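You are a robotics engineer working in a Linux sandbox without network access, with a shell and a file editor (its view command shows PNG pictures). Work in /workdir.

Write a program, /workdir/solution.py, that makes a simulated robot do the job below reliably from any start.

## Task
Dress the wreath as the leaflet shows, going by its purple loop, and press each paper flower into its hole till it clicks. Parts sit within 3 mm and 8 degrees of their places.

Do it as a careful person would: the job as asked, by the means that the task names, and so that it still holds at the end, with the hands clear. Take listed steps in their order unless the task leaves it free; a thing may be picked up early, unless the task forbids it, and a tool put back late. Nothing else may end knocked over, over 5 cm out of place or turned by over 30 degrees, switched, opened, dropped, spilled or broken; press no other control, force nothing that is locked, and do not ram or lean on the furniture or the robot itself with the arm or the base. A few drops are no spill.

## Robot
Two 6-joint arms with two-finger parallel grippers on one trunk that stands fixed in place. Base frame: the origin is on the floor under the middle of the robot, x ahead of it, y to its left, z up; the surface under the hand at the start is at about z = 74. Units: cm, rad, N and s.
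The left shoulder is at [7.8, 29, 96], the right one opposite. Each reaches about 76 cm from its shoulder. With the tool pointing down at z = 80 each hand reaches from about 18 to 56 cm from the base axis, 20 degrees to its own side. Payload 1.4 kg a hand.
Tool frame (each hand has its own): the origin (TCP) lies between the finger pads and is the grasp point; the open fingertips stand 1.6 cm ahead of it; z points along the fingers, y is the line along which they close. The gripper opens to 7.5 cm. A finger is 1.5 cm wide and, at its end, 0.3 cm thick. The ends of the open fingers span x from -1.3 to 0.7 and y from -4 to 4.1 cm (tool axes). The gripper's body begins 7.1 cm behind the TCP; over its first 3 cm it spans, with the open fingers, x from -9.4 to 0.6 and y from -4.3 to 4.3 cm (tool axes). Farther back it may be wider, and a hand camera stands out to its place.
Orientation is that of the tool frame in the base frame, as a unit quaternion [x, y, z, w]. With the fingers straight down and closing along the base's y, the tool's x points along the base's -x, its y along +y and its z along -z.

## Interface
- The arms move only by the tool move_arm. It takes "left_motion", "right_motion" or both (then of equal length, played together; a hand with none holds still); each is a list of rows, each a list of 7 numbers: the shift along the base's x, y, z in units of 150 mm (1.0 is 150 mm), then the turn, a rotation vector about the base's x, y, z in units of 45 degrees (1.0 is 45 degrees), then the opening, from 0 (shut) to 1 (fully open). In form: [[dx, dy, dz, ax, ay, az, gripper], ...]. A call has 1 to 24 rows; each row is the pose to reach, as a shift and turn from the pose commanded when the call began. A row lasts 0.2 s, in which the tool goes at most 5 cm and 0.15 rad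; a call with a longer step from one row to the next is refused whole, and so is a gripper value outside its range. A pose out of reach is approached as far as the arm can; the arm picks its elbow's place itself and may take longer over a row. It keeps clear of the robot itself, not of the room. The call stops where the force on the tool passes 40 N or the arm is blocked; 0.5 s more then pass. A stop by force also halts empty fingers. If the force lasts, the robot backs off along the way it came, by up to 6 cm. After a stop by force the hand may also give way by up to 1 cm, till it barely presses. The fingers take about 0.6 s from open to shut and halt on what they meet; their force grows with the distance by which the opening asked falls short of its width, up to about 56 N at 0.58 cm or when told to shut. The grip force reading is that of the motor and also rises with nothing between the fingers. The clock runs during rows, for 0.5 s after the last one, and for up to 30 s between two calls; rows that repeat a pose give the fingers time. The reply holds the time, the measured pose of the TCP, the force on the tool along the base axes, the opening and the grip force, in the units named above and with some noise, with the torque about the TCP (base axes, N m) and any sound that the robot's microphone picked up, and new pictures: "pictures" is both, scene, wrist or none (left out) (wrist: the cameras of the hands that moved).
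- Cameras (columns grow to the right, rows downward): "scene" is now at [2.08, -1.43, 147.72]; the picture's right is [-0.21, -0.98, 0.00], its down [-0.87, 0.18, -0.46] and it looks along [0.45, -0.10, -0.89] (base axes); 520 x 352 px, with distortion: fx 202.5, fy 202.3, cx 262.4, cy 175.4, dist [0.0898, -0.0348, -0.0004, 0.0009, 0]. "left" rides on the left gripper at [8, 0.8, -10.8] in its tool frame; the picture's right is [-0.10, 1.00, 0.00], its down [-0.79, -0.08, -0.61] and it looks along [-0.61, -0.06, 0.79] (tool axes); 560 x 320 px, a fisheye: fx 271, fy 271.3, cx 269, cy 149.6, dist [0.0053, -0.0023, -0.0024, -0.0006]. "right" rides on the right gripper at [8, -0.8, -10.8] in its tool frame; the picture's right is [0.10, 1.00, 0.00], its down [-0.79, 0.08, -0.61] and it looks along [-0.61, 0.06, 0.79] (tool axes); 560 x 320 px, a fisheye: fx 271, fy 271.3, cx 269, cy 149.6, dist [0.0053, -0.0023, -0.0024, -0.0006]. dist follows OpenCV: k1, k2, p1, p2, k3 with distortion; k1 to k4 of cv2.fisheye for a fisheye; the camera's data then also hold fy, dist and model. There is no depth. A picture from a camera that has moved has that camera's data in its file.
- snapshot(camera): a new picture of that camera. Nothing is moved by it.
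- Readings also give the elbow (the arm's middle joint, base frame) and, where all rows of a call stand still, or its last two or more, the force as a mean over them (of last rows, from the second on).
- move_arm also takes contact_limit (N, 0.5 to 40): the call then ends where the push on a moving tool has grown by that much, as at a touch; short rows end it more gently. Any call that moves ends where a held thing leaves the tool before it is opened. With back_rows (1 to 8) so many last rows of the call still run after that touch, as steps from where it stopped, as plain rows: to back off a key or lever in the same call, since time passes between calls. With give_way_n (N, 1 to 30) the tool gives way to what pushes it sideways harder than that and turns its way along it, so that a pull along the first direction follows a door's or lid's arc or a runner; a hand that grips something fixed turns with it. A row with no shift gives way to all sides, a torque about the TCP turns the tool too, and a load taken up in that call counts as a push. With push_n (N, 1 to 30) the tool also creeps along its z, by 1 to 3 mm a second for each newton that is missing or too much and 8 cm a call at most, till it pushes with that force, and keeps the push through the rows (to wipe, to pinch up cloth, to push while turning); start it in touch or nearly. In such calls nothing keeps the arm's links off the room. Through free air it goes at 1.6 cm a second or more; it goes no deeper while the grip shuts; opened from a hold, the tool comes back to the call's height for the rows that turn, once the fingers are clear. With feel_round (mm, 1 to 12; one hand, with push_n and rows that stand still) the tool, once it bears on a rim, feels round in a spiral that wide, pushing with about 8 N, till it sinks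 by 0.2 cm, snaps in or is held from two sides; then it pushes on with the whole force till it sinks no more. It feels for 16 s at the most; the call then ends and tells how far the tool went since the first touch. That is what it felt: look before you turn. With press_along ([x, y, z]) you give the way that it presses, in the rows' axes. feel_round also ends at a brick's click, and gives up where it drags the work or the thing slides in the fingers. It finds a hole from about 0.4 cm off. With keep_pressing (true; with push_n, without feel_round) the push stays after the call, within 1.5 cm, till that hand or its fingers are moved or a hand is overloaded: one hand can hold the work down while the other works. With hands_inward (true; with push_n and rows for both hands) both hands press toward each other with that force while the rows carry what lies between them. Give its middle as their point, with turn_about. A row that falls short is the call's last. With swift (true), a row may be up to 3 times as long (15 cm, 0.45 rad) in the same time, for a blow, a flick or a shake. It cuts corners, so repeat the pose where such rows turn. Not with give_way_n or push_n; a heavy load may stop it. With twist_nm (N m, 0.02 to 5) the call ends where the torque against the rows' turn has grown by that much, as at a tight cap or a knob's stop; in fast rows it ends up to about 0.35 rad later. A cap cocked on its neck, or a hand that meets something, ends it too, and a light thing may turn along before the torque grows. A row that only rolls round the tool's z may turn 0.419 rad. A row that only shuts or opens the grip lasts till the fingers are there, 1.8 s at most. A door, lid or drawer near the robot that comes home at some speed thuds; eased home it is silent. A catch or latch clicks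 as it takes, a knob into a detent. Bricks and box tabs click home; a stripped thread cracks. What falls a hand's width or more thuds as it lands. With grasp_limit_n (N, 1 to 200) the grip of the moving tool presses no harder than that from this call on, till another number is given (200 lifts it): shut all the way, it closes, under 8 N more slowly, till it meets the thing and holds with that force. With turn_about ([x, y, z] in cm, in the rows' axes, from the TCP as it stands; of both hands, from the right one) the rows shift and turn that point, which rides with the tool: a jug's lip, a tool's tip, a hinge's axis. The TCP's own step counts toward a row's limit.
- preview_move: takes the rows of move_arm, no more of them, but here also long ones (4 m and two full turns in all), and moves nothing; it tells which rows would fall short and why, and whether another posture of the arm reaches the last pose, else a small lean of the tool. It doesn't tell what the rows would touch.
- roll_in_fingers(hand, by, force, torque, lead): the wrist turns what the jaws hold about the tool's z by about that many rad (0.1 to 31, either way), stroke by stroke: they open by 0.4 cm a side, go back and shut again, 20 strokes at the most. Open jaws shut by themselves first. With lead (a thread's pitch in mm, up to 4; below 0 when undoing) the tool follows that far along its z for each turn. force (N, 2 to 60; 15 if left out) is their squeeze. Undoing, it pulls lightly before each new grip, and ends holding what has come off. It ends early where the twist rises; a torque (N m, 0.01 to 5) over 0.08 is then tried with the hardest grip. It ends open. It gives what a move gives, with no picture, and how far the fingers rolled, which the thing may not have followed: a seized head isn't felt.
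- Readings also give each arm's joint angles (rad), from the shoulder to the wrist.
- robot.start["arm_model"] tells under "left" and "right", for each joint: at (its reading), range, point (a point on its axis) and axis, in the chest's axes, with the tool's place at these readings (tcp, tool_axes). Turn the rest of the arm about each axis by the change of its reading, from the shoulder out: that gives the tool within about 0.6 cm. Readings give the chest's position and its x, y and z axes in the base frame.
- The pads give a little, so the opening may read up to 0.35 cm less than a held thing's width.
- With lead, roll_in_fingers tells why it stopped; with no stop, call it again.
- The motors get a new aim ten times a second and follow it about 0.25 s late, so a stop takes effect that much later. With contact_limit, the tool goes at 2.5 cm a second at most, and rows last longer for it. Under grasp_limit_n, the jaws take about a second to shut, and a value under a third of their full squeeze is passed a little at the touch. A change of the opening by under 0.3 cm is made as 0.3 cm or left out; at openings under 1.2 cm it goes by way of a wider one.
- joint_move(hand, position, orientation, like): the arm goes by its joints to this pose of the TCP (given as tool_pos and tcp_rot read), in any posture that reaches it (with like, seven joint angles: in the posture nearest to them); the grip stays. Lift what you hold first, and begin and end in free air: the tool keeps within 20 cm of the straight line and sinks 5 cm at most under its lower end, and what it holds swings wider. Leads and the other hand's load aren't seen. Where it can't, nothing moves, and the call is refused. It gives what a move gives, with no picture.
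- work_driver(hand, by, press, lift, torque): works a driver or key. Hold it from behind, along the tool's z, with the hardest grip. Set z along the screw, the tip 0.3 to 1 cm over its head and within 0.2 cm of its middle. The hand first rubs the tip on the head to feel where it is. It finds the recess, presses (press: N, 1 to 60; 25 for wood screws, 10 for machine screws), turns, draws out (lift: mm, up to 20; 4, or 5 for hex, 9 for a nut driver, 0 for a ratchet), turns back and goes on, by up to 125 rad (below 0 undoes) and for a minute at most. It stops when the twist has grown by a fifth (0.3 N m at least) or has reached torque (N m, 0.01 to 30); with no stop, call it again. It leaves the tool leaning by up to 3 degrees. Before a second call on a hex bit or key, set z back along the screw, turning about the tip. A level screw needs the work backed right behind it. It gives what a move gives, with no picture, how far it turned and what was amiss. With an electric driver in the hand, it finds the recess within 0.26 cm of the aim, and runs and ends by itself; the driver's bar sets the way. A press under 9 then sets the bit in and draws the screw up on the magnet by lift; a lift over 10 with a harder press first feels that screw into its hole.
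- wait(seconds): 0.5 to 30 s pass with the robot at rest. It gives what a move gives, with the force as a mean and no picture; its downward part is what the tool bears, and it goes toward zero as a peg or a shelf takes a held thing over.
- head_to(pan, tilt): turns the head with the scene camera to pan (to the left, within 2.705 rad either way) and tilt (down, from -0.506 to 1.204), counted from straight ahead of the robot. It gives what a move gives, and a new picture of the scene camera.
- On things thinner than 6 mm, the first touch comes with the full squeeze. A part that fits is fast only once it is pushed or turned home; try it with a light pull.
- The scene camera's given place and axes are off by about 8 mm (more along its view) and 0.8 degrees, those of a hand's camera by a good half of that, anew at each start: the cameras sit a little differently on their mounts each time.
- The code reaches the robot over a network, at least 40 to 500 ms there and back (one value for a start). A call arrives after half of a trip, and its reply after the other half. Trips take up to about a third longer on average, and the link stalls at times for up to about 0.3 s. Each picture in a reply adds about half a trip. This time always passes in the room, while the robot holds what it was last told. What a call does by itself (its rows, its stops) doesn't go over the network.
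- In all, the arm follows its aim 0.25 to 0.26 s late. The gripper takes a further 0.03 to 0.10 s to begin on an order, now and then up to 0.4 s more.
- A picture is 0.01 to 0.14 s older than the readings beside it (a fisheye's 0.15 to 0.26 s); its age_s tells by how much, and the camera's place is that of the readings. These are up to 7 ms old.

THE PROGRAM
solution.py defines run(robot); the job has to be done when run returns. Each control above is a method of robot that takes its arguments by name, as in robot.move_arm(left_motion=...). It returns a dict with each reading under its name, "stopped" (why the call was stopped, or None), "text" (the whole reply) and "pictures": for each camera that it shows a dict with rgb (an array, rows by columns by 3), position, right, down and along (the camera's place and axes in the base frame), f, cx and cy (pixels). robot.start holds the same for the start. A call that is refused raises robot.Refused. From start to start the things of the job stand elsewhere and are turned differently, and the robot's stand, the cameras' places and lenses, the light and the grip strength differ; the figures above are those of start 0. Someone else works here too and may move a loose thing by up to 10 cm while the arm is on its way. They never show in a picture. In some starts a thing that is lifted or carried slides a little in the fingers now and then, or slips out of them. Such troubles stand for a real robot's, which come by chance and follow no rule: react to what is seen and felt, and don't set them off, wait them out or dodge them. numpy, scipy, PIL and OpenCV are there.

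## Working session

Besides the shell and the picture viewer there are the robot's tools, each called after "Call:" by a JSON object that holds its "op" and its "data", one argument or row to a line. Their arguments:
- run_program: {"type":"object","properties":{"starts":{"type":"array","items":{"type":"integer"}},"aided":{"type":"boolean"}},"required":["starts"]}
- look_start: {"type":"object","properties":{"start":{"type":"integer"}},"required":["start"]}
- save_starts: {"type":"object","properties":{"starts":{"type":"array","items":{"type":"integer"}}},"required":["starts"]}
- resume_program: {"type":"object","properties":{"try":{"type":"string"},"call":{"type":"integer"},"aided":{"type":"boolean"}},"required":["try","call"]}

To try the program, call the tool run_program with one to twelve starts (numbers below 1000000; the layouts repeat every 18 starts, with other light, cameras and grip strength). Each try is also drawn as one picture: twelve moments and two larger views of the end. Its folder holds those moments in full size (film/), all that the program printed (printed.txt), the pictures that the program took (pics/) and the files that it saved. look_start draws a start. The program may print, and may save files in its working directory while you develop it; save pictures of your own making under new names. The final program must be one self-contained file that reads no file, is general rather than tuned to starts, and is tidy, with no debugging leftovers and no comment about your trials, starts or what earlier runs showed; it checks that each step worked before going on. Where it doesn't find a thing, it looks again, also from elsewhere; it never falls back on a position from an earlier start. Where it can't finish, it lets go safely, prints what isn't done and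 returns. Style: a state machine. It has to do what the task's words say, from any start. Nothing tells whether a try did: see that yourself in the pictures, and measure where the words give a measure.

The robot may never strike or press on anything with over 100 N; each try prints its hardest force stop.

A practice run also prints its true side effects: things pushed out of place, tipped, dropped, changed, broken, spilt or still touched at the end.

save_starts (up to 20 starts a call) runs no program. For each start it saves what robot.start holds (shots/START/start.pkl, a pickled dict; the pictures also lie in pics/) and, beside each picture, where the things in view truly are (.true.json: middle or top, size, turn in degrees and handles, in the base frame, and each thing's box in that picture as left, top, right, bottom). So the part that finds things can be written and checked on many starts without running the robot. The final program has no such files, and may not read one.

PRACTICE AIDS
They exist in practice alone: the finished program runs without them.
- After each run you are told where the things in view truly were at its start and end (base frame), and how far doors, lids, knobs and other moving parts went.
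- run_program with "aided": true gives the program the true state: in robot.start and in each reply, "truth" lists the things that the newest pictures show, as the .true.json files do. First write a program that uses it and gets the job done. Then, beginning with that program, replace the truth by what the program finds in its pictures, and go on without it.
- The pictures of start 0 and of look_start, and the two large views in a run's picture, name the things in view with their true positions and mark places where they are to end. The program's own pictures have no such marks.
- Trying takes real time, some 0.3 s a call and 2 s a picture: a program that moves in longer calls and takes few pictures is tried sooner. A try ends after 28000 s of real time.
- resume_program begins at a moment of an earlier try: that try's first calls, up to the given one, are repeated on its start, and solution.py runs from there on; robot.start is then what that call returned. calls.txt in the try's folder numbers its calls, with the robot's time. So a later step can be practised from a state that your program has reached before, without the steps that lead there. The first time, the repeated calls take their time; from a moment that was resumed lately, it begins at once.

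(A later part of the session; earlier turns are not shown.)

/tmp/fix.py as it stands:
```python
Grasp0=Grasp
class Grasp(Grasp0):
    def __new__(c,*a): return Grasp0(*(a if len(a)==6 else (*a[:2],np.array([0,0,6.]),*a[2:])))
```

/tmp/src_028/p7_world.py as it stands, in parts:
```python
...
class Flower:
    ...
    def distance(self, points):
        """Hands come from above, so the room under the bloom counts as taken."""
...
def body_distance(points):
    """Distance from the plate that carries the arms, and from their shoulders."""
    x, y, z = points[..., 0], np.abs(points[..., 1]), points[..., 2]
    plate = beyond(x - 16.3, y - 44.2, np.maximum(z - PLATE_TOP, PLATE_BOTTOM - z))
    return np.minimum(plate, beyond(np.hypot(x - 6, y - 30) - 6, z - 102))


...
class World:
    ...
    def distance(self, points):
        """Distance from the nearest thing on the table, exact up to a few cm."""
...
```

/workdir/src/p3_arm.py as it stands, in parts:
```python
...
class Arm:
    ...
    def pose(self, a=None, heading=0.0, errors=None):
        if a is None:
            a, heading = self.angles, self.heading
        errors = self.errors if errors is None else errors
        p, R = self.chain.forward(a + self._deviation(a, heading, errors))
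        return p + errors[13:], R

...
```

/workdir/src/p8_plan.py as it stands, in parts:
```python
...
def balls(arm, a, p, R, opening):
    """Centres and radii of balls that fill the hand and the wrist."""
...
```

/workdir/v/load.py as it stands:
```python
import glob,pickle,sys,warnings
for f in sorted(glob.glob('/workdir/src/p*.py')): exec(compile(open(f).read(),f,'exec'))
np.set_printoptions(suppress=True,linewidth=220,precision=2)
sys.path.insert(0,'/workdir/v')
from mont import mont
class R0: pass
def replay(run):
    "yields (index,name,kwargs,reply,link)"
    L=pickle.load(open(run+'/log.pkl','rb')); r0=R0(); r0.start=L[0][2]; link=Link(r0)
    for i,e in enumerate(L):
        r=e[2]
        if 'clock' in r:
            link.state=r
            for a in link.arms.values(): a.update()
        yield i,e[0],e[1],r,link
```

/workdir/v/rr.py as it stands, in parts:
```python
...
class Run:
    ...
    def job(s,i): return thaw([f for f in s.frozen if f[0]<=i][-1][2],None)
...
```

View /workdir/v/a.png

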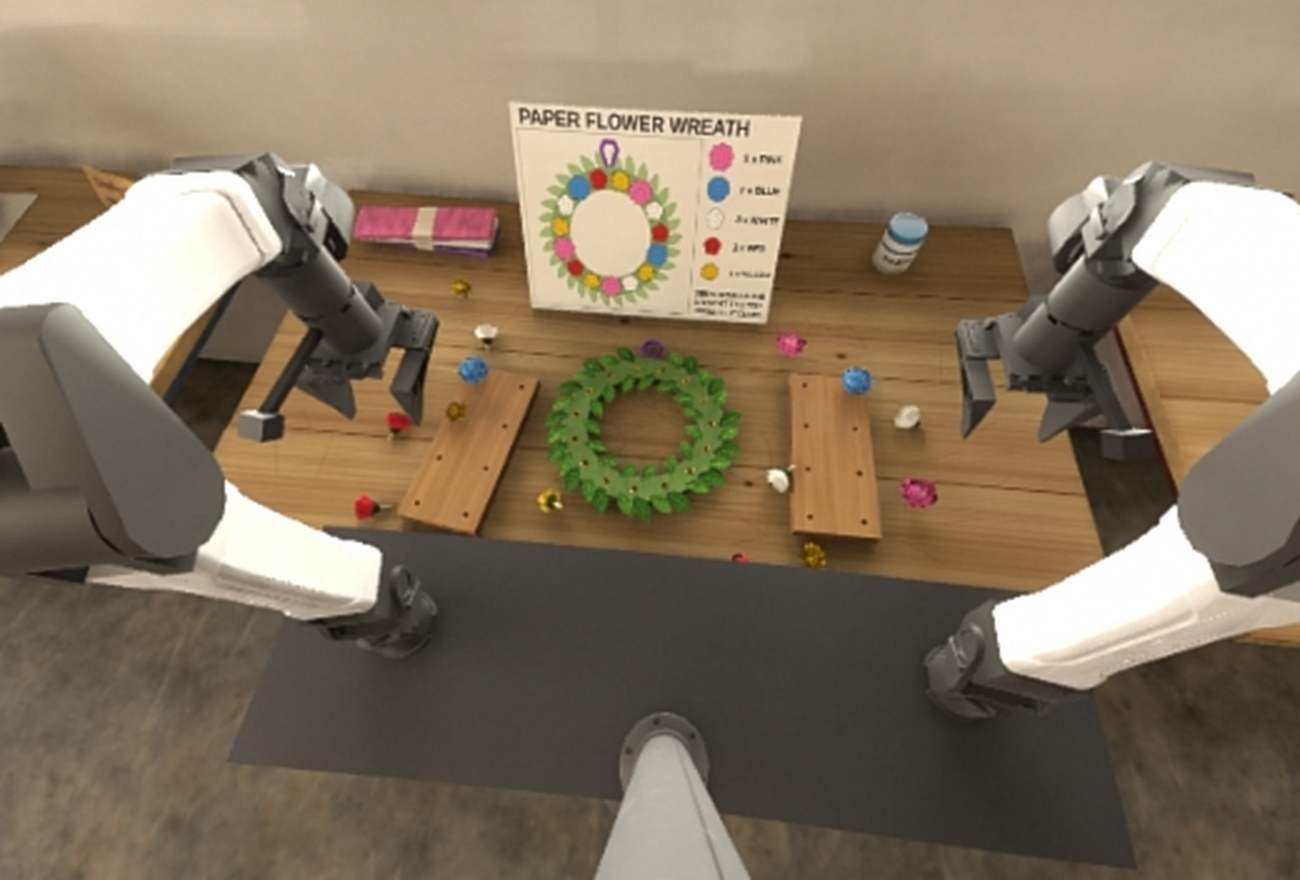

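```bash
cd /workdir; cat v/x7.py; cat dev/watch.py | head -120
```

```text
exec(open('/workdir/v/rr.py').read())
r=Run(sys.argv[1]); s=sys.argv[2]; j=r.job(int(sys.argv[3])); arm=j.link.arms[s]
for i in range(int(sys.argv[3]),int(sys.argv[4])):
    n,k,rep=r.L[i]
    if n=='snapshot': continue
    a=r.meta[i][s][0]; p,M=arm.chain.forward(a); c,rad=balls(arm,a,p,M,r.meta[i][s][2]); b=body_distance(c)-rad
    m=np.array(k.get(s+'_motion',[[0]*7]))
    print(i,n,len(m),'first',15*m[0,:3],'last',15*m[-1,:3],'tcp',p,'lean',deg(np.arccos(-M[2,2])),'body',b.min().round(2),b.argmin(),'F',rep[s+'_wrist_force'],'t',rep['clock'],[e[-95:] for e in extra(rep)])


import io, copy, zlib
class _Pick(pickle.Pickler):
    def persistent_id(s, o):
        if isinstance(o, Logged): return 'robot'
        if isinstance(o, type) and o.__name__ in ('Job', 'Link', 'Arm', 'Chain', 'World', 'Flower', 'Glimpse', 'Grasp', 'Kind', 'View'): return o.__name__
def freeze(job):
    b = io.BytesIO(); st = job.link.state; job.link.state = {k: v for k, v in st.items() if k != 'pictures'}
    _Pick(b).dump(job); job.link.state = st
    return zlib.compress(b.getvalue(), 1)
def thaw(data, R):
    class U(pickle.Unpickler):
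        def persistent_load(s, n): return R if n == 'robot' else globals()[n]
    return U(io.BytesIO(zlib.decompress(data))).load()
def hook(owner, name):
    def deco(f):
        old = owner[name] if isinstance(owner, dict) else getattr(owner, name)
        new = lambda *a, **k: f(old, *a, **k)
        new.__name__ = name
        if isinstance(owner, dict): owner[name] = new
        else: setattr(owner, name, new)
    return deco
deg = lambda x: int(round(float(np.degrees(x))))
def fl(f):
    return f'{f.colour} {f.waist.round(1)} ' + ('?' if f.axis is None else f't{deg(np.arccos(np.clip(f.axis[2], -1, 1)))} az{deg(bearing(f.axis))}') + f' tries {f.tries}'
def hd(h): return f'waist {h.waist.round(2)} slant {deg(slant_of(h.axis))} skew {deg(np.arcsin(h.axis[1]))} tip {h.tip.round(2)}'
def tr(R, p):
    t = near(R, p)
    return 'truth none' if not t else f"truth {t['name'][:5]} {t['centre']} t{t['tilt']}"
def watch(R):
    R.views = []
    G = globals()
    @hook(Job, 'locate')
    def _(old, s):
        ok = old(s); f = s.flower
        c = f.waist if f.axis is None else f.tip + f.kind.height / 2 * f.axis
        R.note('   locate', ok, len(s.glimpses), fl(f), 'centre', c.round(1), tr(R, c)); return ok
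    @hook(G, 'fit_flower')
    def _(old, *a):
        r = old(*a); R.note('   fit t', deg(np.arccos(r[1][2])), r[0], 'slip', r[2], 'like', float(r[3])); return r
    @hook(G, 'plan_grasp')
    def _(old, w, arm, f, *a, **k):
        g = old(w, arm, f, *a, **k); ax = f.axis @ g.R; c, r = balls(arm, arm.solve(g.p, g.R), g.p, g.R, g.opening); gap = w.distance(c) - r
        R.note('   grasp', arm.side, 'cost', float(g.cost), 'head/lean/side', [deg(x) for x in g.numbers[:3]], g.numbers[3:], 'slant', deg(slant_of(ax)), 'skew', deg(np.arcsin(ax[1])), 'gap', float(gap.min()), gap.argmin()); return g
    @hook(G, 'plan_lay_down')
    def _(old, w, arm, h, *a):
        r = old(w, arm, h, *a); R.note('   lay', 0.0, r[0] + r[1] @ h.waist, 'tilt', deg(np.arccos((r[1] @ h.axis)[2])), 'az', deg(bearing(r[1] @ h.axis))); return r
    @hook(G, 'see_hold')
    def _(old, v, h):
        r = old(v, h); n = r[0] if isinstance(r, tuple) else r; p, M = v.arm.pose(); c = p + M @ (n.tip + n.kind.height / 2 * n.axis)
        R.note('   hold', hd(h), '->', hd(n), 'o', v.arm.opening, 'tilt', deg(np.arccos((M @ n.axis)[2])), c.round(1), tr(R, c)); return r
    @hook(G, 'locate_peg')
    def _(old, v, tip, axis, *a):
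        r = old(v, tip, axis, *a); R.peg = (r[0] - landmarks(v, tip, axis)).ravel().round(1), round(float(r[1]), 2); return r
    @hook(G, 'see_peg')
    def _(old, v, h, **k):
        r = old(v, h, **k); R.views.append((len(R.log) - 1, 'peg', h.moved(np.zeros(6)), r and r.moved(np.zeros(6))))
        if not k or not r: p, M = v.arm.pose(); R.note('   peg', *R.peg, r and hd(r), r and f'tilt {deg(np.arccos((M @ r.axis)[2]))}', tr(R, p)[-4:])
        return r
    @hook(G, 'see_contact')
    def _(old, v, h, hole):
        r = old(v, h, hole); p, M = v.arm.pose(); F = rot(2, bearing(hole - v.position)); R.views.append((len(R.log) - 1, 'contact', h.moved(np.zeros(6)), hole)); t = near(R, p)
        R.note('   contact', 'IN' if r[2] else 'out', 'spot', np.array(r[:2]), 'believed', (p + M @ h.tip - hole) @ F, 'level', float(hole[2] - RING_TOP), 'true z', t and round(t['centre'][2] - t['size'][2] / 2 - RING_TOP, 2), tr(R, p)[-4:]); return r
    @hook(Job, 'threaded')
    def _(old, s):
        r = old(s); p, M = s.arm.pose(); t = near(R, p)
        R.note('   threaded', bool(r), s.tip() - s.mouth, 'tilt', deg(np.arccos((M @ s.hold.axis)[2])), hd(s.hold), 'true z', t and round(t['centre'][2] - t['size'][2] / 2 - RING_TOP, 2), tr(R, p)[-4:]); return r
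    @hook(Job, 'descend')
    def _(old, s):
        g = s.grasp; want = (s.flower.waist - g.p) @ g.R; loc = s.locate
        def locate():
            b = s.flower.waist; r = loc(); p, M = s.arm.pose()
            R.note('   lastlook', r, 'kin', (b - p) @ M - want, 'seen', (s.flower.waist - b) @ M, 'waist', (s.flower.waist - p) @ M, 'clear', float(s.glimpses[-1].clear[norm(Glimpse.SPOTS) < 2].mean()), 'elbow', float(s.arm.angles[2])); return r
        s.locate = locate; r = old(s); del s.locate
        if not r: R.note('   descend failed', s.arm.pose()[0] - g.p, s.arm.reading('wrist_force'))
        return r
    @hook(G, 'shows_hole')
    def _(old, v, place):
        r = old(v, place); R.note('   shows_hole', r, float(on_plan(board_marks(v)[1], place[:2] + circle([0, 0.3, 0.6], 8)).max()), tr(R, place)); return r
    @hook(Arm, 'press')
    def _(old, s, point, forces, **k):
        r = old(s, point, forces, **k); f = max(forces)
        if f:
            F = s.reading('wrist_force'); s.look(); p, M = s.pose(); t = near(R, p)
            R.note('   pressed', float(f), 'lever', (s.jacobian(point)[2, 3:]).round(1), 'o', s.opening, 'true z', t and round(t['centre'][2] - t['size'][2] / 2 - RING_TOP, 2), tr(R, p)[-4:])
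        return r
    @hook(G, 'fit_arm')
    def _(old, arm, sights, *a):
        r = old(arm, sights, *a); R.note('   calib', arm.side, len(sights), r[0], float(r[1]), np.degrees(arm.errors[:6]), arm.errors[6:9], arm.errors[13:]); return r
    @hook(G, 'locate_eyelet')
    def _(old, v, hole, tip, axis, reach):
        r = old(v, hole, tip, axis, reach)
        if reach > 1: R.note('   eyelet', r[0] - hole, float(r[1]))
        return r
    @hook(World, 'stray_leaves')
    def _(old, s, v):
        r = old(s, v); W = near(R, np.zeros(3), 'leafy'); R.note('   stray', f'{r:.3f}', 'ring off', W and (s.ring - true_ring(W)) * [1, 1, 57.3]); return r
    @hook(G, 'plan_insertion')
    def _(old, w, arm, h, k):
        r = old(w, arm, h, k)
        if h.tries: R.note('   insertion', k, float(r[0]), 'heading', deg(r[1]), 'neighbours', (k - 1) % 15 in w.seated, (k + 1) % 15 in w.seated)
        return r
    @hook(Arm, 'land')
    def _(old, s, *a, **k):
        n = len(R.log); r = old(s, *a, **k); 
        if len(R.log) - n > 5: R.note('   land', len(R.log) - n, (r[3:5] * 1000).round(1))
        return r
    @hook(Link, 'call')
    def _(old, s, control, **k):
        r = old(s, control, **k); e = extra(r) if 'clock' in r else []
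        if e or r.get('stopped'): R.note('   !!', control, r.get('stopped') or '', e)
        return r
def drive(R, job, state, until=None):
    R.frozen = []; t0 = time.process_time()
    try:
        for _ in range(600):
            name = state.__name__; R.frozen.append((len(R.log) - 1, name, freeze(job)))
            R.note(name.upper(), 'clock', job.link.state['clock'], job.arm.side, fl(job.flower) if job.flower else '', 'hole', job.hole, 'cpu', round(time.process_time() - t0))
            state = state(); w = job.world
```

```bash
cd /workdir; cat dev/log.py dev/exp.py; cat v/x6.py
```

```text
# ---------------------------------------------------------------- DEV
import pickle, traceback, time
np.set_printoptions(suppress=True, linewidth=220, precision=2)
class Logged:
    def __init__(s, robot):
        s._r = robot; s.start = robot.start; s.Refused = robot.Refused; s.log = [('start', {}, robot.start)]; s.notes = []
        s.truth = robot.start.get('truth', [])
    def __getattr__(s, name):
        f = getattr(s._r, name)
        def call(**k):
            try: r = f(**k)
            except s.Refused as e:
                s.note('REFUSED', name, e); raise
            s.log.append((name, k, r))
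            if r.get('truth'): s.truth = r['truth']
            return r
        return call
    def note(s, *a):
        s.notes.append(f'{len(s.log)-1}: ' + ' '.join(str(np.round(x, 2)) if isinstance(x, (float, np.ndarray)) else str(x) for x in a))
    def save(s):
        pickle.dump(s.log, open('log.pkl', 'wb')); open('notes.txt', 'w').write('\n'.join(s.notes) + '\n')
def extra(r):
    return [l for l in r['text'].split('\n') if l and not l.startswith(('left_', 'right_', 'chest', 'head pan', 'clock', 'pictures', 'stops so far', 'stopped in', 'left joints allow', 'right joints allow'))]
def true_ring(W):
    a = np.radians(W['yaw'] + 90); return np.array([W['centre'][0] - .9 * np.cos(a), W['centre'][1] - .9 * np.sin(a), a])
def calibrate_truth(link, R, side):
    arm = link.arms[side]
    W = [t for t in R.start['truth'] if 'leafy' in t['name']][0]; ring = true_ring(W)
    c = np.r_[ring[:2], RING_TOP]; rng = np.random.default_rng(0); n = 3000
    Rt = stance(bearing(c - arm.chain.base) + rng.uniform(-1.5, 1.5, n), rng.uniform(-.4, .7, n)) @ rot(2, rng.uniform(-.7, .7, n))
    look = unit(arm.mount[1] @ [0, -.25, 1]); p = c - apply(Rt, arm.mount[0] + look * rng.uniform(22, 36, n)[:, None])
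    a = arm.solve(p, Rt); cam = p + Rt @ arm.mount[0]
    ok = (arm.chain.room(a) > .15) & (p[:, 2] > 87) & (cam[:, 2] > 88) & (p[:, 0] < ring[0] + 8) & ((Rt @ look)[:, 2] < -.6) & (cam[:, 0] > 18)
    a = a[ok]; ch = [a[np.argmin(norm(a - a.mean(0)))]]
    for _ in range(6): ch.append(a[np.argmax(norm((a[:, None] - np.array(ch)) * [2, 2, 2, 1, 1, .7]).min(1))])
    ch.sort(key=lambda a: a[5]); sights = []; views = []
    for a in ch:
        hop(arm, a, rest=4); v = arm.look(); views.append(v); m = number_eyelets(v, ring[2])
        if m: sights.append((v, *m))
    got, q = fit_arm(arm, sights, find_fingertips(views))
    ring = true_ring(near(R, c, 'leafy'))
    arm.errors[13:15] += ring[:2] - got[:2]
    R.note('calib', side, len(sights), 'q', float(q), 'ring off', (got - ring) * [1, 1, 57.3], np.degrees(arm.errors[:6]), arm.errors[6:9], arm.errors[13:])
    R.note('ERRORS', side, arm.errors.tolist())
    return ring
def hop(arm, a, rest=0):
    for lift in (0, .15, .3, .45):
        mid = (arm.angles + a) / 2 - [0, lift, lift / 2, -1.5 * lift, 0, 0]
        p, M = arm.chain.forward(np.vstack([np.linspace(arm.angles, mid, 9), np.linspace(mid, a, 9)]))
        z = np.minimum(p[:, 2], (p + M @ arm.mount[0])[:, 2])
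        if z.min() > min(85, z[0] - .3, z[-1] - .3): break
    if lift: arm.go(mid)
    return arm.go(a, rest=rest)
def park(link, side):
    arm = link.arms[side]; hop(arm, np.array([1.25 * arm.sense, -.1, 1.5, 1.5, 0, 0]))
def state(link, R, side, tag=''):
    arm = link.arms[side]; p, M = arm.pose(); r = link.state
    R.note(tag, 'p', p, 'lean', float(np.degrees(np.arccos(-M[2, 2]))), 'lag', ((arm.angles - arm.command) * 1000).round().astype(int), 'F', r[side + '_wrist_force'], 'o', r[side + '_opening'], r[side + '_gripper_force'], r['stopped'] or '', extra(r) or '')
def near(R, p, name='head'):
    T = [t for t in R.truth if name in t['name']]
    if not T: return None
    return min(T, key=lambda t: norm(np.array(t['centre']) - p))
def tell(R, p):
    t = near(R, p); W = near(R, p, 'leafy')
    if t: R.note('   truth', t['name'][:5], t['centre'], 'tilt', t['tilt'], 'foot', t['foot_top_z'][0], 'wreath', W and W['centre'][:2], W and W['yaw'])
    return t
def restore(R, run, call):
    "link as it was after that call of an earlier try"
    L = pickle.load(open(f'/workdir/runs/{run}/log.pkl', 'rb')); now = R.start; R.start = L[0][2]; link = Link(R); R.start = now
    cmd = {s: link.arms[s].chain.forward(link.arms[s].angles) for s in SIDES}
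    for name, k, r in L[1:call + 1]:
        if 'clock' in r:
            link.state = r
            for a in link.arms.values(): a.update()
        if name == 'joint_move': cmd[k['hand']] = np.array(k['position']), Rotation.from_quat(k['orientation']).as_matrix()
        for s in SIDES:
            if s + '_motion' in k:
                m = np.array(k[s + '_motion'][-1]); cmd[s] = cmd[s][0] + 15 * m[:3], turn(m[3:6] * np.pi / 4) @ cmd[s][1]; link.arms[s].grip = m[6]
    for s in SIDES: link.arms[s].command = link.arms[s].chain.inverse(*cmd[s])
    for l in open(f'/workdir/runs/{run}/notes.txt'):
        if 'ERRORS' in l: link.arms[l.split()[2]].errors = np.array(eval(l[l.index('['):]))
    R.note('restored', list(now.keys())[-6:], link.state['clock'], now.get('clock'))
    return link
exec(open('/workdir/v/rr.py').read())
fr=pickle.load(open('/workdir/runs/028_start16933/frozen.pkl','rb'))
for call in (655,936,997):
    j=thaw([f for f in fr if f[0]==call and f[1]=='take'][0][2],None); w=j.world; f=j.flower
    print(call,fl(f),len(w.seated))
    for arm in j.arms:
        arm.failures=[]
        g=plan_grasp(w,arm,f,j.outlook); a=arm.solve(g.p,g.R); c,r=balls(arm,a,g.p,g.R,g.opening); gap=w.distance(c)-r; b=body_distance(c)-r; ax=f.axis@g.R
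        print('  ',arm.side,round(g.cost,1),[deg(x) for x in g.numbers[:3]],g.numbers[3:],'slant',deg(slant_of(ax)),'skew',deg(np.arcsin(ax[1])),'gap',gap.min().round(2),gap.argmin(),'body',b.min().round(2),b.argmin(),a,'detour',detour_cost(j.outlook,f.kind,slant_of(ax)).round(1))
        h=Flower(f.colour,(f.waist-g.p)@g.R*[1,0,1],ax); arm.angles=arm.solve(g.p+g.way,g.R); w.flowers.remove(f)
        p,R=plan_lay_down(w,arm,h,j.outlook); w.flowers.append(f); print('      lay',p+R@h.waist,'tilt',deg(np.arccos((R@h.axis)[2])),'az',deg(bearing(R@h.axis)),'lean',deg(np.arccos(-R[2,2])),'side',deg(np.arcsin(R[2,1])),'cost',pose_cost(w,arm,p[None],R[None],4.5))
```

```bash
cd /workdir; cat v/rr.py; cat > v/x8.py <<'E'
exec(open('/workdir/v/rr.py').read())
import re,glob
for run in sys.argv[1:]:
    r=Run(run)
    notes=open(f'/workdir/runs/{run}/notes.txt').read().split('\n')
    side=None
    for l in notes:
        if ' TAKE ' in l: side=l.split()[4]; ok='red [1' in l
        if ('descend failed' in l or 'lastlook' in l) and ok:
            i=int(l.split(':')[0]); j=r.job(i); arm=j.link.arms[side]; w=j.world
            a=r.meta[i][side][0]; o=r.meta[i][side][2]
            p,M=arm.pose(a); c,rad=balls(arm,a,p,M,o); b=body_distance(c)-rad
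            fl_=[f for f in w.flowers if f.waist[0]<19.5]; w.flowers=[f for f in w.flowers if f not in fl_]
            g=w.distance(c)-rad; gf=fl_[0].distance(c)-rad if fl_ and fl_[0].axis is not None else np.ones(1)*9
            print(run[4:],i,side[0],l.split()[1][:4],'tcp',p.round(1),'body',b.min().round(2),b.argmin(),c[b.argmin()].round(1),'world',g.min().round(2),g.argmin(),c[g.argmin()].round(1),'rose',gf.min().round(2),gf.argmin(),'F',r.L[i-1][2].get(side+'_wrist_force'),r.L[i-1][2].get(side+'_wrist_torque'))
E
python3 v/x8.py 030_start13 030_start31 030_start49 030_start85 030_start103 030_start16933
```

```text
exec(open('/workdir/v/load.py').read())
for f in ('log','exp','watch'): exec(open(f'/workdir/dev/{f}.py').read())
exec(open('/tmp/fix.py').read())
class Run:
    def __init__(s,name):
        s.name=name; d='/workdir/runs/'+name; s.frozen=pickle.load(open(d+'/frozen.pkl','rb')); j=s.job(10**6); s.L=[]; s.meta={}
        s.arms=j.link.arms
        for i,n,k,r,link in replay(d):
            s.L.append((n,k,r)); s.meta[i]={sd:(a.angles.copy(),a.heading.copy(),a.opening) for sd,a in link.arms.items()}
    def job(s,i): return thaw([f for f in s.frozen if f[0]<=i][-1][2],None)
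    def view(s,i):
        (c,p),=s.L[i][2]['pictures'].items()
        if c=='scene': v=View(p); v.position+=s.job(i).scene_shift; return v
        a=s.arms[c]; a.angles,a.heading,o=s.meta[i][c]; a.link.state=dict(a.link.state); a.link.state[c+'_opening']=o
        return View(p,a)
    def truth(s,i): return s.L[i][2].get('truth',[])
def u8(x): return np.clip(x,0,255).astype(np.uint8)
def views(r):
    V=pickle.load(open(f'/workdir/runs/{r.name}/views.pkl','rb'))
    return [(i,n,*[Flower(**x) if isinstance(x,dict) else x for x in a]) for i,n,*a in V]
def nearest(r,i,p,name='head'):
    T=[t for t in r.truth(i) if name in t['name']]
    return min(T,key=lambda t:norm(np.array(t['centre'])-p)) if T else None
start13 75 l desc tcp [18.8 -9.  78.2] body 1.38 20 [ 17.6 -11.7  78.4] world -0.27 42 [ 28.7 -14.2  79.3] rose 1.38 1 F [8.5, -5.1, 10.1] [0.46, -1.42, -0.13]
start13 92 l desc tcp [19.3 -9.2 78.8] body 1.29 18 [ 17.8 -12.   79.2] world 0.4 43 [ 29.8 -10.2  79.5] rose 0.78 1 F [5.8, -0.3, 12.0] [0.59, -1.58, 0.1]
start13 109 l last tcp [17.6 -9.1 76.5] body 1.46 25 [ 17.8 -12.1  78.1] world 0.1 42 [ 27.4 -14.4  76.9] rose 0.07 21 F [0.8, 0.5, 2.6] [0.11, 0.01, -0.14]
start31 74 l last tcp [18.  -9.  77.2] body 1.08 25 [ 17.9 -12.4  79. ] world -0.27 43 [ 28.3 -11.1  78.2] rose 0.88 19 F [8.9, -6.9, 7.6] [0.37, -1.08, -0.2]
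start31 77 l desc tcp [17.2 -8.7 76.4] body 0.84 25 [ 17.  -12.2  78.2] world 0.2 43 [ 27.5 -11.   77.3] rose 0.44 21 F [5.9, -3.3, 6.1] [0.25, -0.09, -0.22]
start31 94 l desc tcp [18.6 -8.7 78.2] body 0.95 20 [ 17.4 -11.4  78.9] world 0.42 42 [ 28.4 -13.5  80.7] rose 1.22 1 F [0.7, 5.5, 11.7] [0.4, -1.1, 0.07]
start31 111 l desc tcp [18.2 -8.8 77.8] body 1.16 22 [ 17.3 -11.8  78.3] world -0.71 42 [ 27.9 -14.5  78.4] rose 1.11 19 F [1.3, 1.6, 9.0] [0.29, -1.08, -0.2]
start31 129 l desc tcp [18.5 -8.6 77.7] body 1.07 22 [ 17.6 -11.1  78.8] world 0.03 42 [ 28.1 -14.   80. ] rose 0.92 18 F [3.5, 0.6, 10.9] [0.34, -1.15, 0.04]
start31 146 l last tcp [18.1 -8.2 77.2] body 0.43 22 [17.  -9.8 79. ] world 0.07 43 [ 28.1 -11.2  78.9] rose 0.34 1 F [-0.7, 2.8, 5.2] [0.12, -0.14, -0.01]
start31 149 l last tcp [18.2 -8.7 77.3] body 0.52 22 [ 17.1 -10.2  79.1] world -0.18 43 [ 28.2 -11.5  78.9] rose 0.01 1 F [3.5, 4.2, 7.7] [0.22, -0.15, -0.12]
start31 152 l desc tcp [18.1 -8.6 77.3] body 0.46 22 [ 17.  -10.2  79.1] world -0.12 43 [ 28.2 -11.4  78.8] rose 0.03 1 F [-1.9, 9.8, 7.9] [0.23, -0.23, -0.11]
start31 177 r last tcp [17.7 -7.5 77.2] body 1.52 7 [18.3 -3.5 78.8] world -0.5 42 [ 28.3 -11.1  77.1] rose 0.65 19 F [3.9, -2.9, 7.4] [0.21, -0.82, -0.33]
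start31 180 r desc tcp [17.7 -6.7 77.3] body 1.47 4 [17.3 -2.8 77.9] world 0.04 42 [ 28.2 -10.4  77. ] rose 0.28 19 F [4.7, -0.3, 10.1] [0.35, -1.26, -0.39]
start49 73 l desc tcp [18.7 -8.7 77.8] body 1.37 22 [ 17.7 -11.8  78.5] world -0.34 42 [ 28.4 -14.3  78.8] rose 1.18 19 F [8.9, -4.8, 10.1] [0.35, -1.29, -0.18]
start49 91 l desc tcp [19.2 -9.1 78.7] body 1.27 18 [ 17.7 -11.9  78.9] world 0.3 42 [ 29.3 -13.7  80.7] rose 1.14 1 F [7.4, 0.0, 12.3] [0.57, -1.49, 0.14]
start49 108 l desc tcp [18.5 -9.  78. ] body 1.08 22 [ 17.6 -12.1  78.7] world -0.11 42 [ 28.2 -14.7  78.7] rose 1.67 18 F [7.1, -5.2, 11.4] [0.39, -1.29, -0.32]
start49 126 l last tcp [18.3 -8.5 77.3] body 0.6 22 [ 17.1 -10.1  79. ] world -0.06 43 [ 28.1 -12.3  78.4] rose 0.21 1 F [3.7, 0.7, 4.9] [0.15, -0.11, -0.11]
start49 129 l last tcp [18.2 -8.7 77.2] body 0.53 22 [ 17.1 -10.2  78.9] world -0.06 43 [ 28.  -12.5  78.4] rose 0.01 1 F [3.8, 1.2, 5.5] [0.21, -0.18, -0.14]
start85 75 l desc tcp [18.5 -8.8 77.7] body 1.28 22 [ 17.6 -11.6  78.4] world -0.33 42 [ 28.1 -14.3  79.1] rose 1.06 19 F [3.9, 0.5, 9.8] [0.31, -1.02, -0.12]
start85 92 l desc tcp [19.3 -9.2 78. ] body 1.49 18 [ 17.6 -11.9  78.3] world -0.26 43 [ 29.6 -10.7  79.2] rose 0.78 1 F [7.0, -1.5, 10.9] [0.46, -1.27, 0.01]
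start85 109 l last tcp [18.4 -8.3 77.4] body 0.55 20 [ 16.8 -10.1  78.7] world 0.05 43 [ 28.4 -11.3  79.2] rose 0.47 1 F [3.5, 1.5, 6.1] [0.21, -0.16, -0.07]
start85 113 l desc tcp [18.8 -8.3 77.5] body 0.78 20 [ 17.2 -10.1  78.9] world -0.51 43 [ 28.8 -11.5  78.8] rose 0.58 19 F [-7.2, 6.8, 4.5] [0.16, 0.02, -0.03]
start85 130 l last tcp [18.1 -8.9 77.4] body 1.31 25 [ 18.1 -12.2  79. ] world -0.41 42 [ 27.8 -14.5  78.2] rose 0.62 19 F [1.5, 1.7, 7.4] [0.23, -0.71, -0.18]
start85 133 l last tcp [17.2 -8.9 76.3] body 1.23 25 [ 17.2 -12.2  77.9] world 0.23 42 [ 26.8 -14.6  77. ] rose 0.03 21 F [3.3, -2.9, 5.5] [0.22, -0.07, -0.21]
start103 74 l desc tcp [18.4 -9.  77.6] body 1.27 22 [ 17.5 -12.2  78.3] world -0.29 42 [ 28.1 -14.5  78.9] rose 1.16 19 F [7.5, -5.7, 8.9] [0.38, -1.17, -0.19]
start103 92 l desc tcp [18.6 -9.1 78.5] body 0.82 18 [ 17.  -11.9  78.7] world 0.67 42 [ 28.6 -13.7  80.8] rose 1.06 1 F [2.2, 2.8, 12.3] [0.43, -1.13, 0.13]
start103 109 l desc tcp [18.3 -8.9 77.9] body 0.99 22 [ 17.3 -11.7  78.5] world -0.04 42 [ 27.8 -14.8  78.7] rose 1.24 19 F [1.8, 1.3, 8.5] [0.22, -0.99, -0.18]
start103 127 l last tcp [18.4 -8.6 77.4] body 0.65 22 [ 17.3 -10.3  79.1] world -0.04 43 [ 28.4 -11.7  78.6] rose 0.28 1 F [5.9, -1.0, 6.8] [0.23, -0.21, -0.1]
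start103 130 l last tcp [18.3 -8.8 77.3] body 0.62 22 [ 17.2 -10.5  79.1] world -0.11 43 [ 28.3 -11.8  78.5] rose 0.06 1 F [8.1, -0.3, 6.8] [0.27, -0.21, -0.12]
start103 133 l desc tcp [18.1 -8.7 77.4] body 0.46 22 [ 17.  -10.4  79.1] world 0.1 43 [ 28.2 -11.7  78.5] rose 0.09 1 F [5.5, 1.7, 7.4] [0.26, -0.23, -0.1]
start103 150 l desc tcp [19.4 -9.5 79.2] body 1.07 0 [17.2 -6.8 78.5] world -0.24 42 [ 30.5 -10.3  78.2] rose 1.76 1 F [12.0, -0.4, 15.1] [1.24, -1.57, -0.42]
start103 167 l desc tcp [19.1 -9.  79.5] body 0.84 2 [17.3 -6.4 79. ] world 0.51 44 [27.7 -1.9 77.9] rose 1.73 1 F [11.9, 3.4, 18.5] [1.59, -1.87, -0.03]
start103 193 r desc tcp [17.1 -8.3 78.5] body 0.21 22 [ 16.8 -12.1  79.1] world -0.53 44 [27.5 -4.7 76.9] rose 1.9 5 F [7.0, -2.6, 14.7] [0.46, -1.89, -0.7]
start16933 75 l desc tcp [18.3 -8.7 77.6] body 1.19 22 [ 17.3 -11.9  78.3] world -0.33 42 [ 28.  -14.3  78.9] rose 1.14 19 F [7.3, -6.3, 9.8] [0.36, -1.21, -0.19]
start16933 92 l desc tcp [18.7 -8.5 78.7] body 0.75 18 [ 17.1 -11.   78.9] world 0.68 42 [ 28.6 -13.3  81. ] rose 1.25 19 F [-0.6, 6.8, 12.3] [0.41, -1.27, 0.2]
start16933 117 r last tcp [17.7 -8.  76.4] body 0.98 25 [ 17.5 -11.1  78.4] world 0.14 43 [ 27.9 -10.6  77. ] rose 0.8 21 F [-0.5, -3.0, 6.1] [0.02, -0.18, 0.09]
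start16933 120 r desc tcp [18.4 -7.4 77.3] body 1.23 22 [ 17.3 -10.2  78.2] world -0.29 42 [ 27.6 -13.7  78.5] rose 1.01 19 F [4.4, -1.7, 11.3] [-0.06, -1.39, -0.22]
start16933 137 l last tcp [18.2 -8.4 77.3] body 0.57 22 [ 17.2 -10.1  79.1] world -0.06 43 [ 28.3 -11.   78.6] rose 0.11 1 F [3.6, 0.1, 5.3] [0.17, -0.15, -0.12]
start16933 140 l last tcp [18.  -8.7 77.3] body 0.47 22 [ 17.  -10.3  79.1] world -0.08 43 [ 28.2 -11.2  78.6] rose -0.12 1 F [2.9, 3.3, 6.9] [0.21, -0.14, -0.05]
```

```bash
cd /workdir; python3 v/x6.py; grep -nE 'TAKE.*red \[1|descend failed' runs/028_start16933/notes.txt | cut -c1-150; grep -E 'TAKE' runs/028_start16933/notes.txt | cut -c1-120
```

```text
655 red [17.5 -9.  76.1] t63 az86 tries 1.5 10
   left 12.9 [-6, -41, -10] [ 5.59  0.12  0.8  -0.2 ] slant -43 skew 53 gap 0.2 44 body 1.6 25 [-0.99  1.24  0.8   1.48  0.62 -0.68] detour 7.1
      lay [32.66 30.57 78.11] tilt 63 az 75 lean 2 side 0 cost [0.15]
   right 12.6 [-8, -43, 0] [ 6.72  0.13  0.82 -0.25] slant -49 skew 63 gap 0.39 44 body 1.74 25 [ 0.6   0.85  1.72  1.15 -0.54  0.57] detour 6.8
      lay [ 31.24 -20.71  78.12] tilt 65 az 53 lean 21 side 2 cost [0.13]
936 red [16.9 -9.1 76. ] t63 az100 tries 6.5 14
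   left 17.2 [1, -43, -3] [ 6.2   0.43  0.58 -0.26] slant -58 skew 59 gap 0.01 44 body 1.65 25 [-1.    1.24  0.82  1.48  0.63 -0.85] detour 9.8
      lay [33.34 30.74 78.11] tilt 64 az 88 lean 27 side 0 cost [0.21]
   right 19.2 [-3, -42, 3] [6.24 0.48 0.77 0.02] slant -67 skew 63 gap 0.35 42 body 1.65 25 [ 0.62  0.84  1.75  1.13 -0.53  0.5 ] detour 9.7
      lay [ 29.27 -20.47  78.11] tilt 64 az 52 lean 33 side 5 cost [0.18]
997 red [17.5 -7.7 75.8] t63 az91 tries 10.5 14
   left 16.6 [-6, -39, -4] [ 7.34  0.26  0.34 -0.1 ] slant -50 skew 58 gap -0.02 44 body 1.62 25 [-1.    1.21  0.86  1.47  0.54 -0.76] detour 10.1
      lay [ 33.45 -19.07  79.3 ] tilt 65 az 52 lean 48 side 30 cost [0.23]
   right 17.1 [-8, -38, 0] [ 6.84  0.05  0.4  -0.14] slant -55 skew 62 gap 0.03 44 body 1.78 25 [ 0.66  0.81  1.75  1.06 -0.53  0.66] detour 10.0
      lay [ 30.03 -18.86  78.13] tilt 65 az 55 lean 30 side 0 cost [0.32]
460:655: TAKE clock 1470.5 left red [17.5 -9.  76.1] t63 az86 tries 1.5 hole 14 cpu 383
470:667:    descend failed [ 0.37 -0.03  0.42] [7.7, -0.9, 11.0]
479:678: TAKE clock 1543.6 left red [16.8 -9.  76.1] t63 az99 tries 2.75 hole 14 cpu 408
483:684:    descend failed [1.43 0.1  2.02] [7.3, -1.1, 12.5]
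492:695: TAKE clock 1596.0 left red [16.9 -9.  76. ] t63 az99 tries 4.0 hole 14 cpu 428
496:701:    descend failed [2.72 0.18 2.7 ] [10.6, 3.5, 17.5]
505:712: TAKE clock 1647.6 left red [16.7 -9.1 76. ] t63 az98 tries 5.25 hole 14 cpu 448
509:718:    descend failed [ 2.55 -0.21  2.3 ] [11.4, -1.2, 16.3]
677:936: TAKE clock 2235.3 left red [16.9 -9.1 76. ] t63 az100 tries 6.5 hole 14 cpu 584
681:942:    descend failed [0.97 0.45 1.42] [6.5, 0.1, 9.0]
690:953: TAKE clock 2290.3 left red [16.8 -9.1 76.1] t63 az101 tries 7.75 hole 14 cpu 601
694:959:    descend failed [1.94 0.36 3.28] [7.7, 6.1, 21.1]
703:969: TAKE clock 2343.2 left red [16.8 -9.  76.1] t63 az97 tries 9.0 hole 14 cpu 619
710:978:    descend failed [1.05 0.14 0.76] [8.5, 2.3, 11.5]
725:997: TAKE clock 2438.2 right red [17.5 -7.7 75.8] t63 az91 tries 10.5 hole 14 cpu 647
68: TAKE clock 134.3 right yellow [ 20.  -17.5  76.8] t0 az-180 tries 0.25 hole 5 cpu 30
95: TAKE clock 215.2 right yellow [ 33.1 -21.   77.8] t52 az103 tries 0.75 hole 5 cpu 63
145: TAKE clock 319.2 right blue [ 47.5 -25.8  78.3] t0 az-180 tries 0.25 hole 4 cpu 82
194: TAKE clock 426.2 left red [21.4 45.6 75.8] t63 az102 tries 0.25 hole 3 cpu 104
246: TAKE clock 537.6 left yellow [25.1 19.1 75.8] t114 az55 tries 0.25 hole 11 cpu 129
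276: TAKE clock 627.4 left yellow [30.8 31.6 77.9] t52 az-40 tries 0.75 hole 11 cpu 162
330: TAKE clock 739.6 left pink [44.6 44.9 77.5] t0 az180 tries 0.25 hole 10 cpu 183
372: TAKE clock 825.1 left red [35.9 45.1 75.8] t63 az-25 tries 0.25 hole 9 cpu 204
413: TAKE clock 911.7 left yellow [37.2 35.7 77.5] t0 az0 tries 0.25 hole 8 cpu 226
472: TAKE clock 1026.0 left yellow [62.5 41.7 76.5] t0 az0 tries 0.25 hole 0 cpu 245
514: TAKE clock 1111.6 right pink [ 30.  -32.8  77.5] t0 az0 tries 0.25 hole 7 cpu 267
554: TAKE clock 1199.7 right white [ 31.  -13.4  75.9] t101 az130 tries 0.25 hole 6 cpu 291
578: TAKE clock 1275.0 right white [ 31.8 -19.1  78. ] t63 az139 tries 0.75 hole 6 cpu 324
655: TAKE clock 1470.5 left red [17.5 -9.  76.1] t63 az86 tries 1.5 hole 14 cpu 383
678: TAKE clock 1543.6 left red [16.8 -9.  76.1] t63 az99 tries 2.75 hole 14 cpu 408
695: TAKE clock 1596.0 left red [16.9 -9.  76. ] t63 az99 tries 4.0 hole 14 cpu 428
712: TAKE clock 1647.6 left red [16.7 -9.1 76. ] t63 az98 tries 5.25 hole 14 cpu 448
728: TAKE clock 1696.8 left blue [44.7 34.5 78.3] t0 az0 tries 0.25 hole 13 cpu 465
768: TAKE clock 1783.8 left white [54.2 35.8 75.7] t63 az13 tries 0.25 hole 12 cpu 487
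792: TAKE clock 1873.0 left white [54.1 37.2 75.7] t63 az88 tries 0.75 hole 12 cpu 529
846: TAKE clock 2021.8 right pink [ 54.7 -16.   77.4] t0 az180 tries 0.25 hole 1 cpu 545
897: TAKE clock 2142.3 right white [ 43.1 -33.6  75.7] t63 az72 tries 0.25 hole 2 cpu 565
936: TAKE clock 2235.3 left red [16.9 -9.1 76. ] t63 az100 tries 6.5 hole 14 cpu 584
953: TAKE clock 2290.3 left red [16.8 -9.1 76.1] t63 az101 tries 7.75 hole 14 cpu 601
969: TAKE clock 2343.2 left red [16.8 -9.  76.1] t63 az97 tries 9.0 hole 14 cpu 619
997: TAKE clock 2438.2 right red [17.5 -7.7 75.8] t63 az91 tries 10.5 hole 14 cpu 647
1025: TAKE clock 2525.2 left red [ 33.8 -21.2  78.2] t63 az56 tries 11.0 hole 14 cpu 673
```

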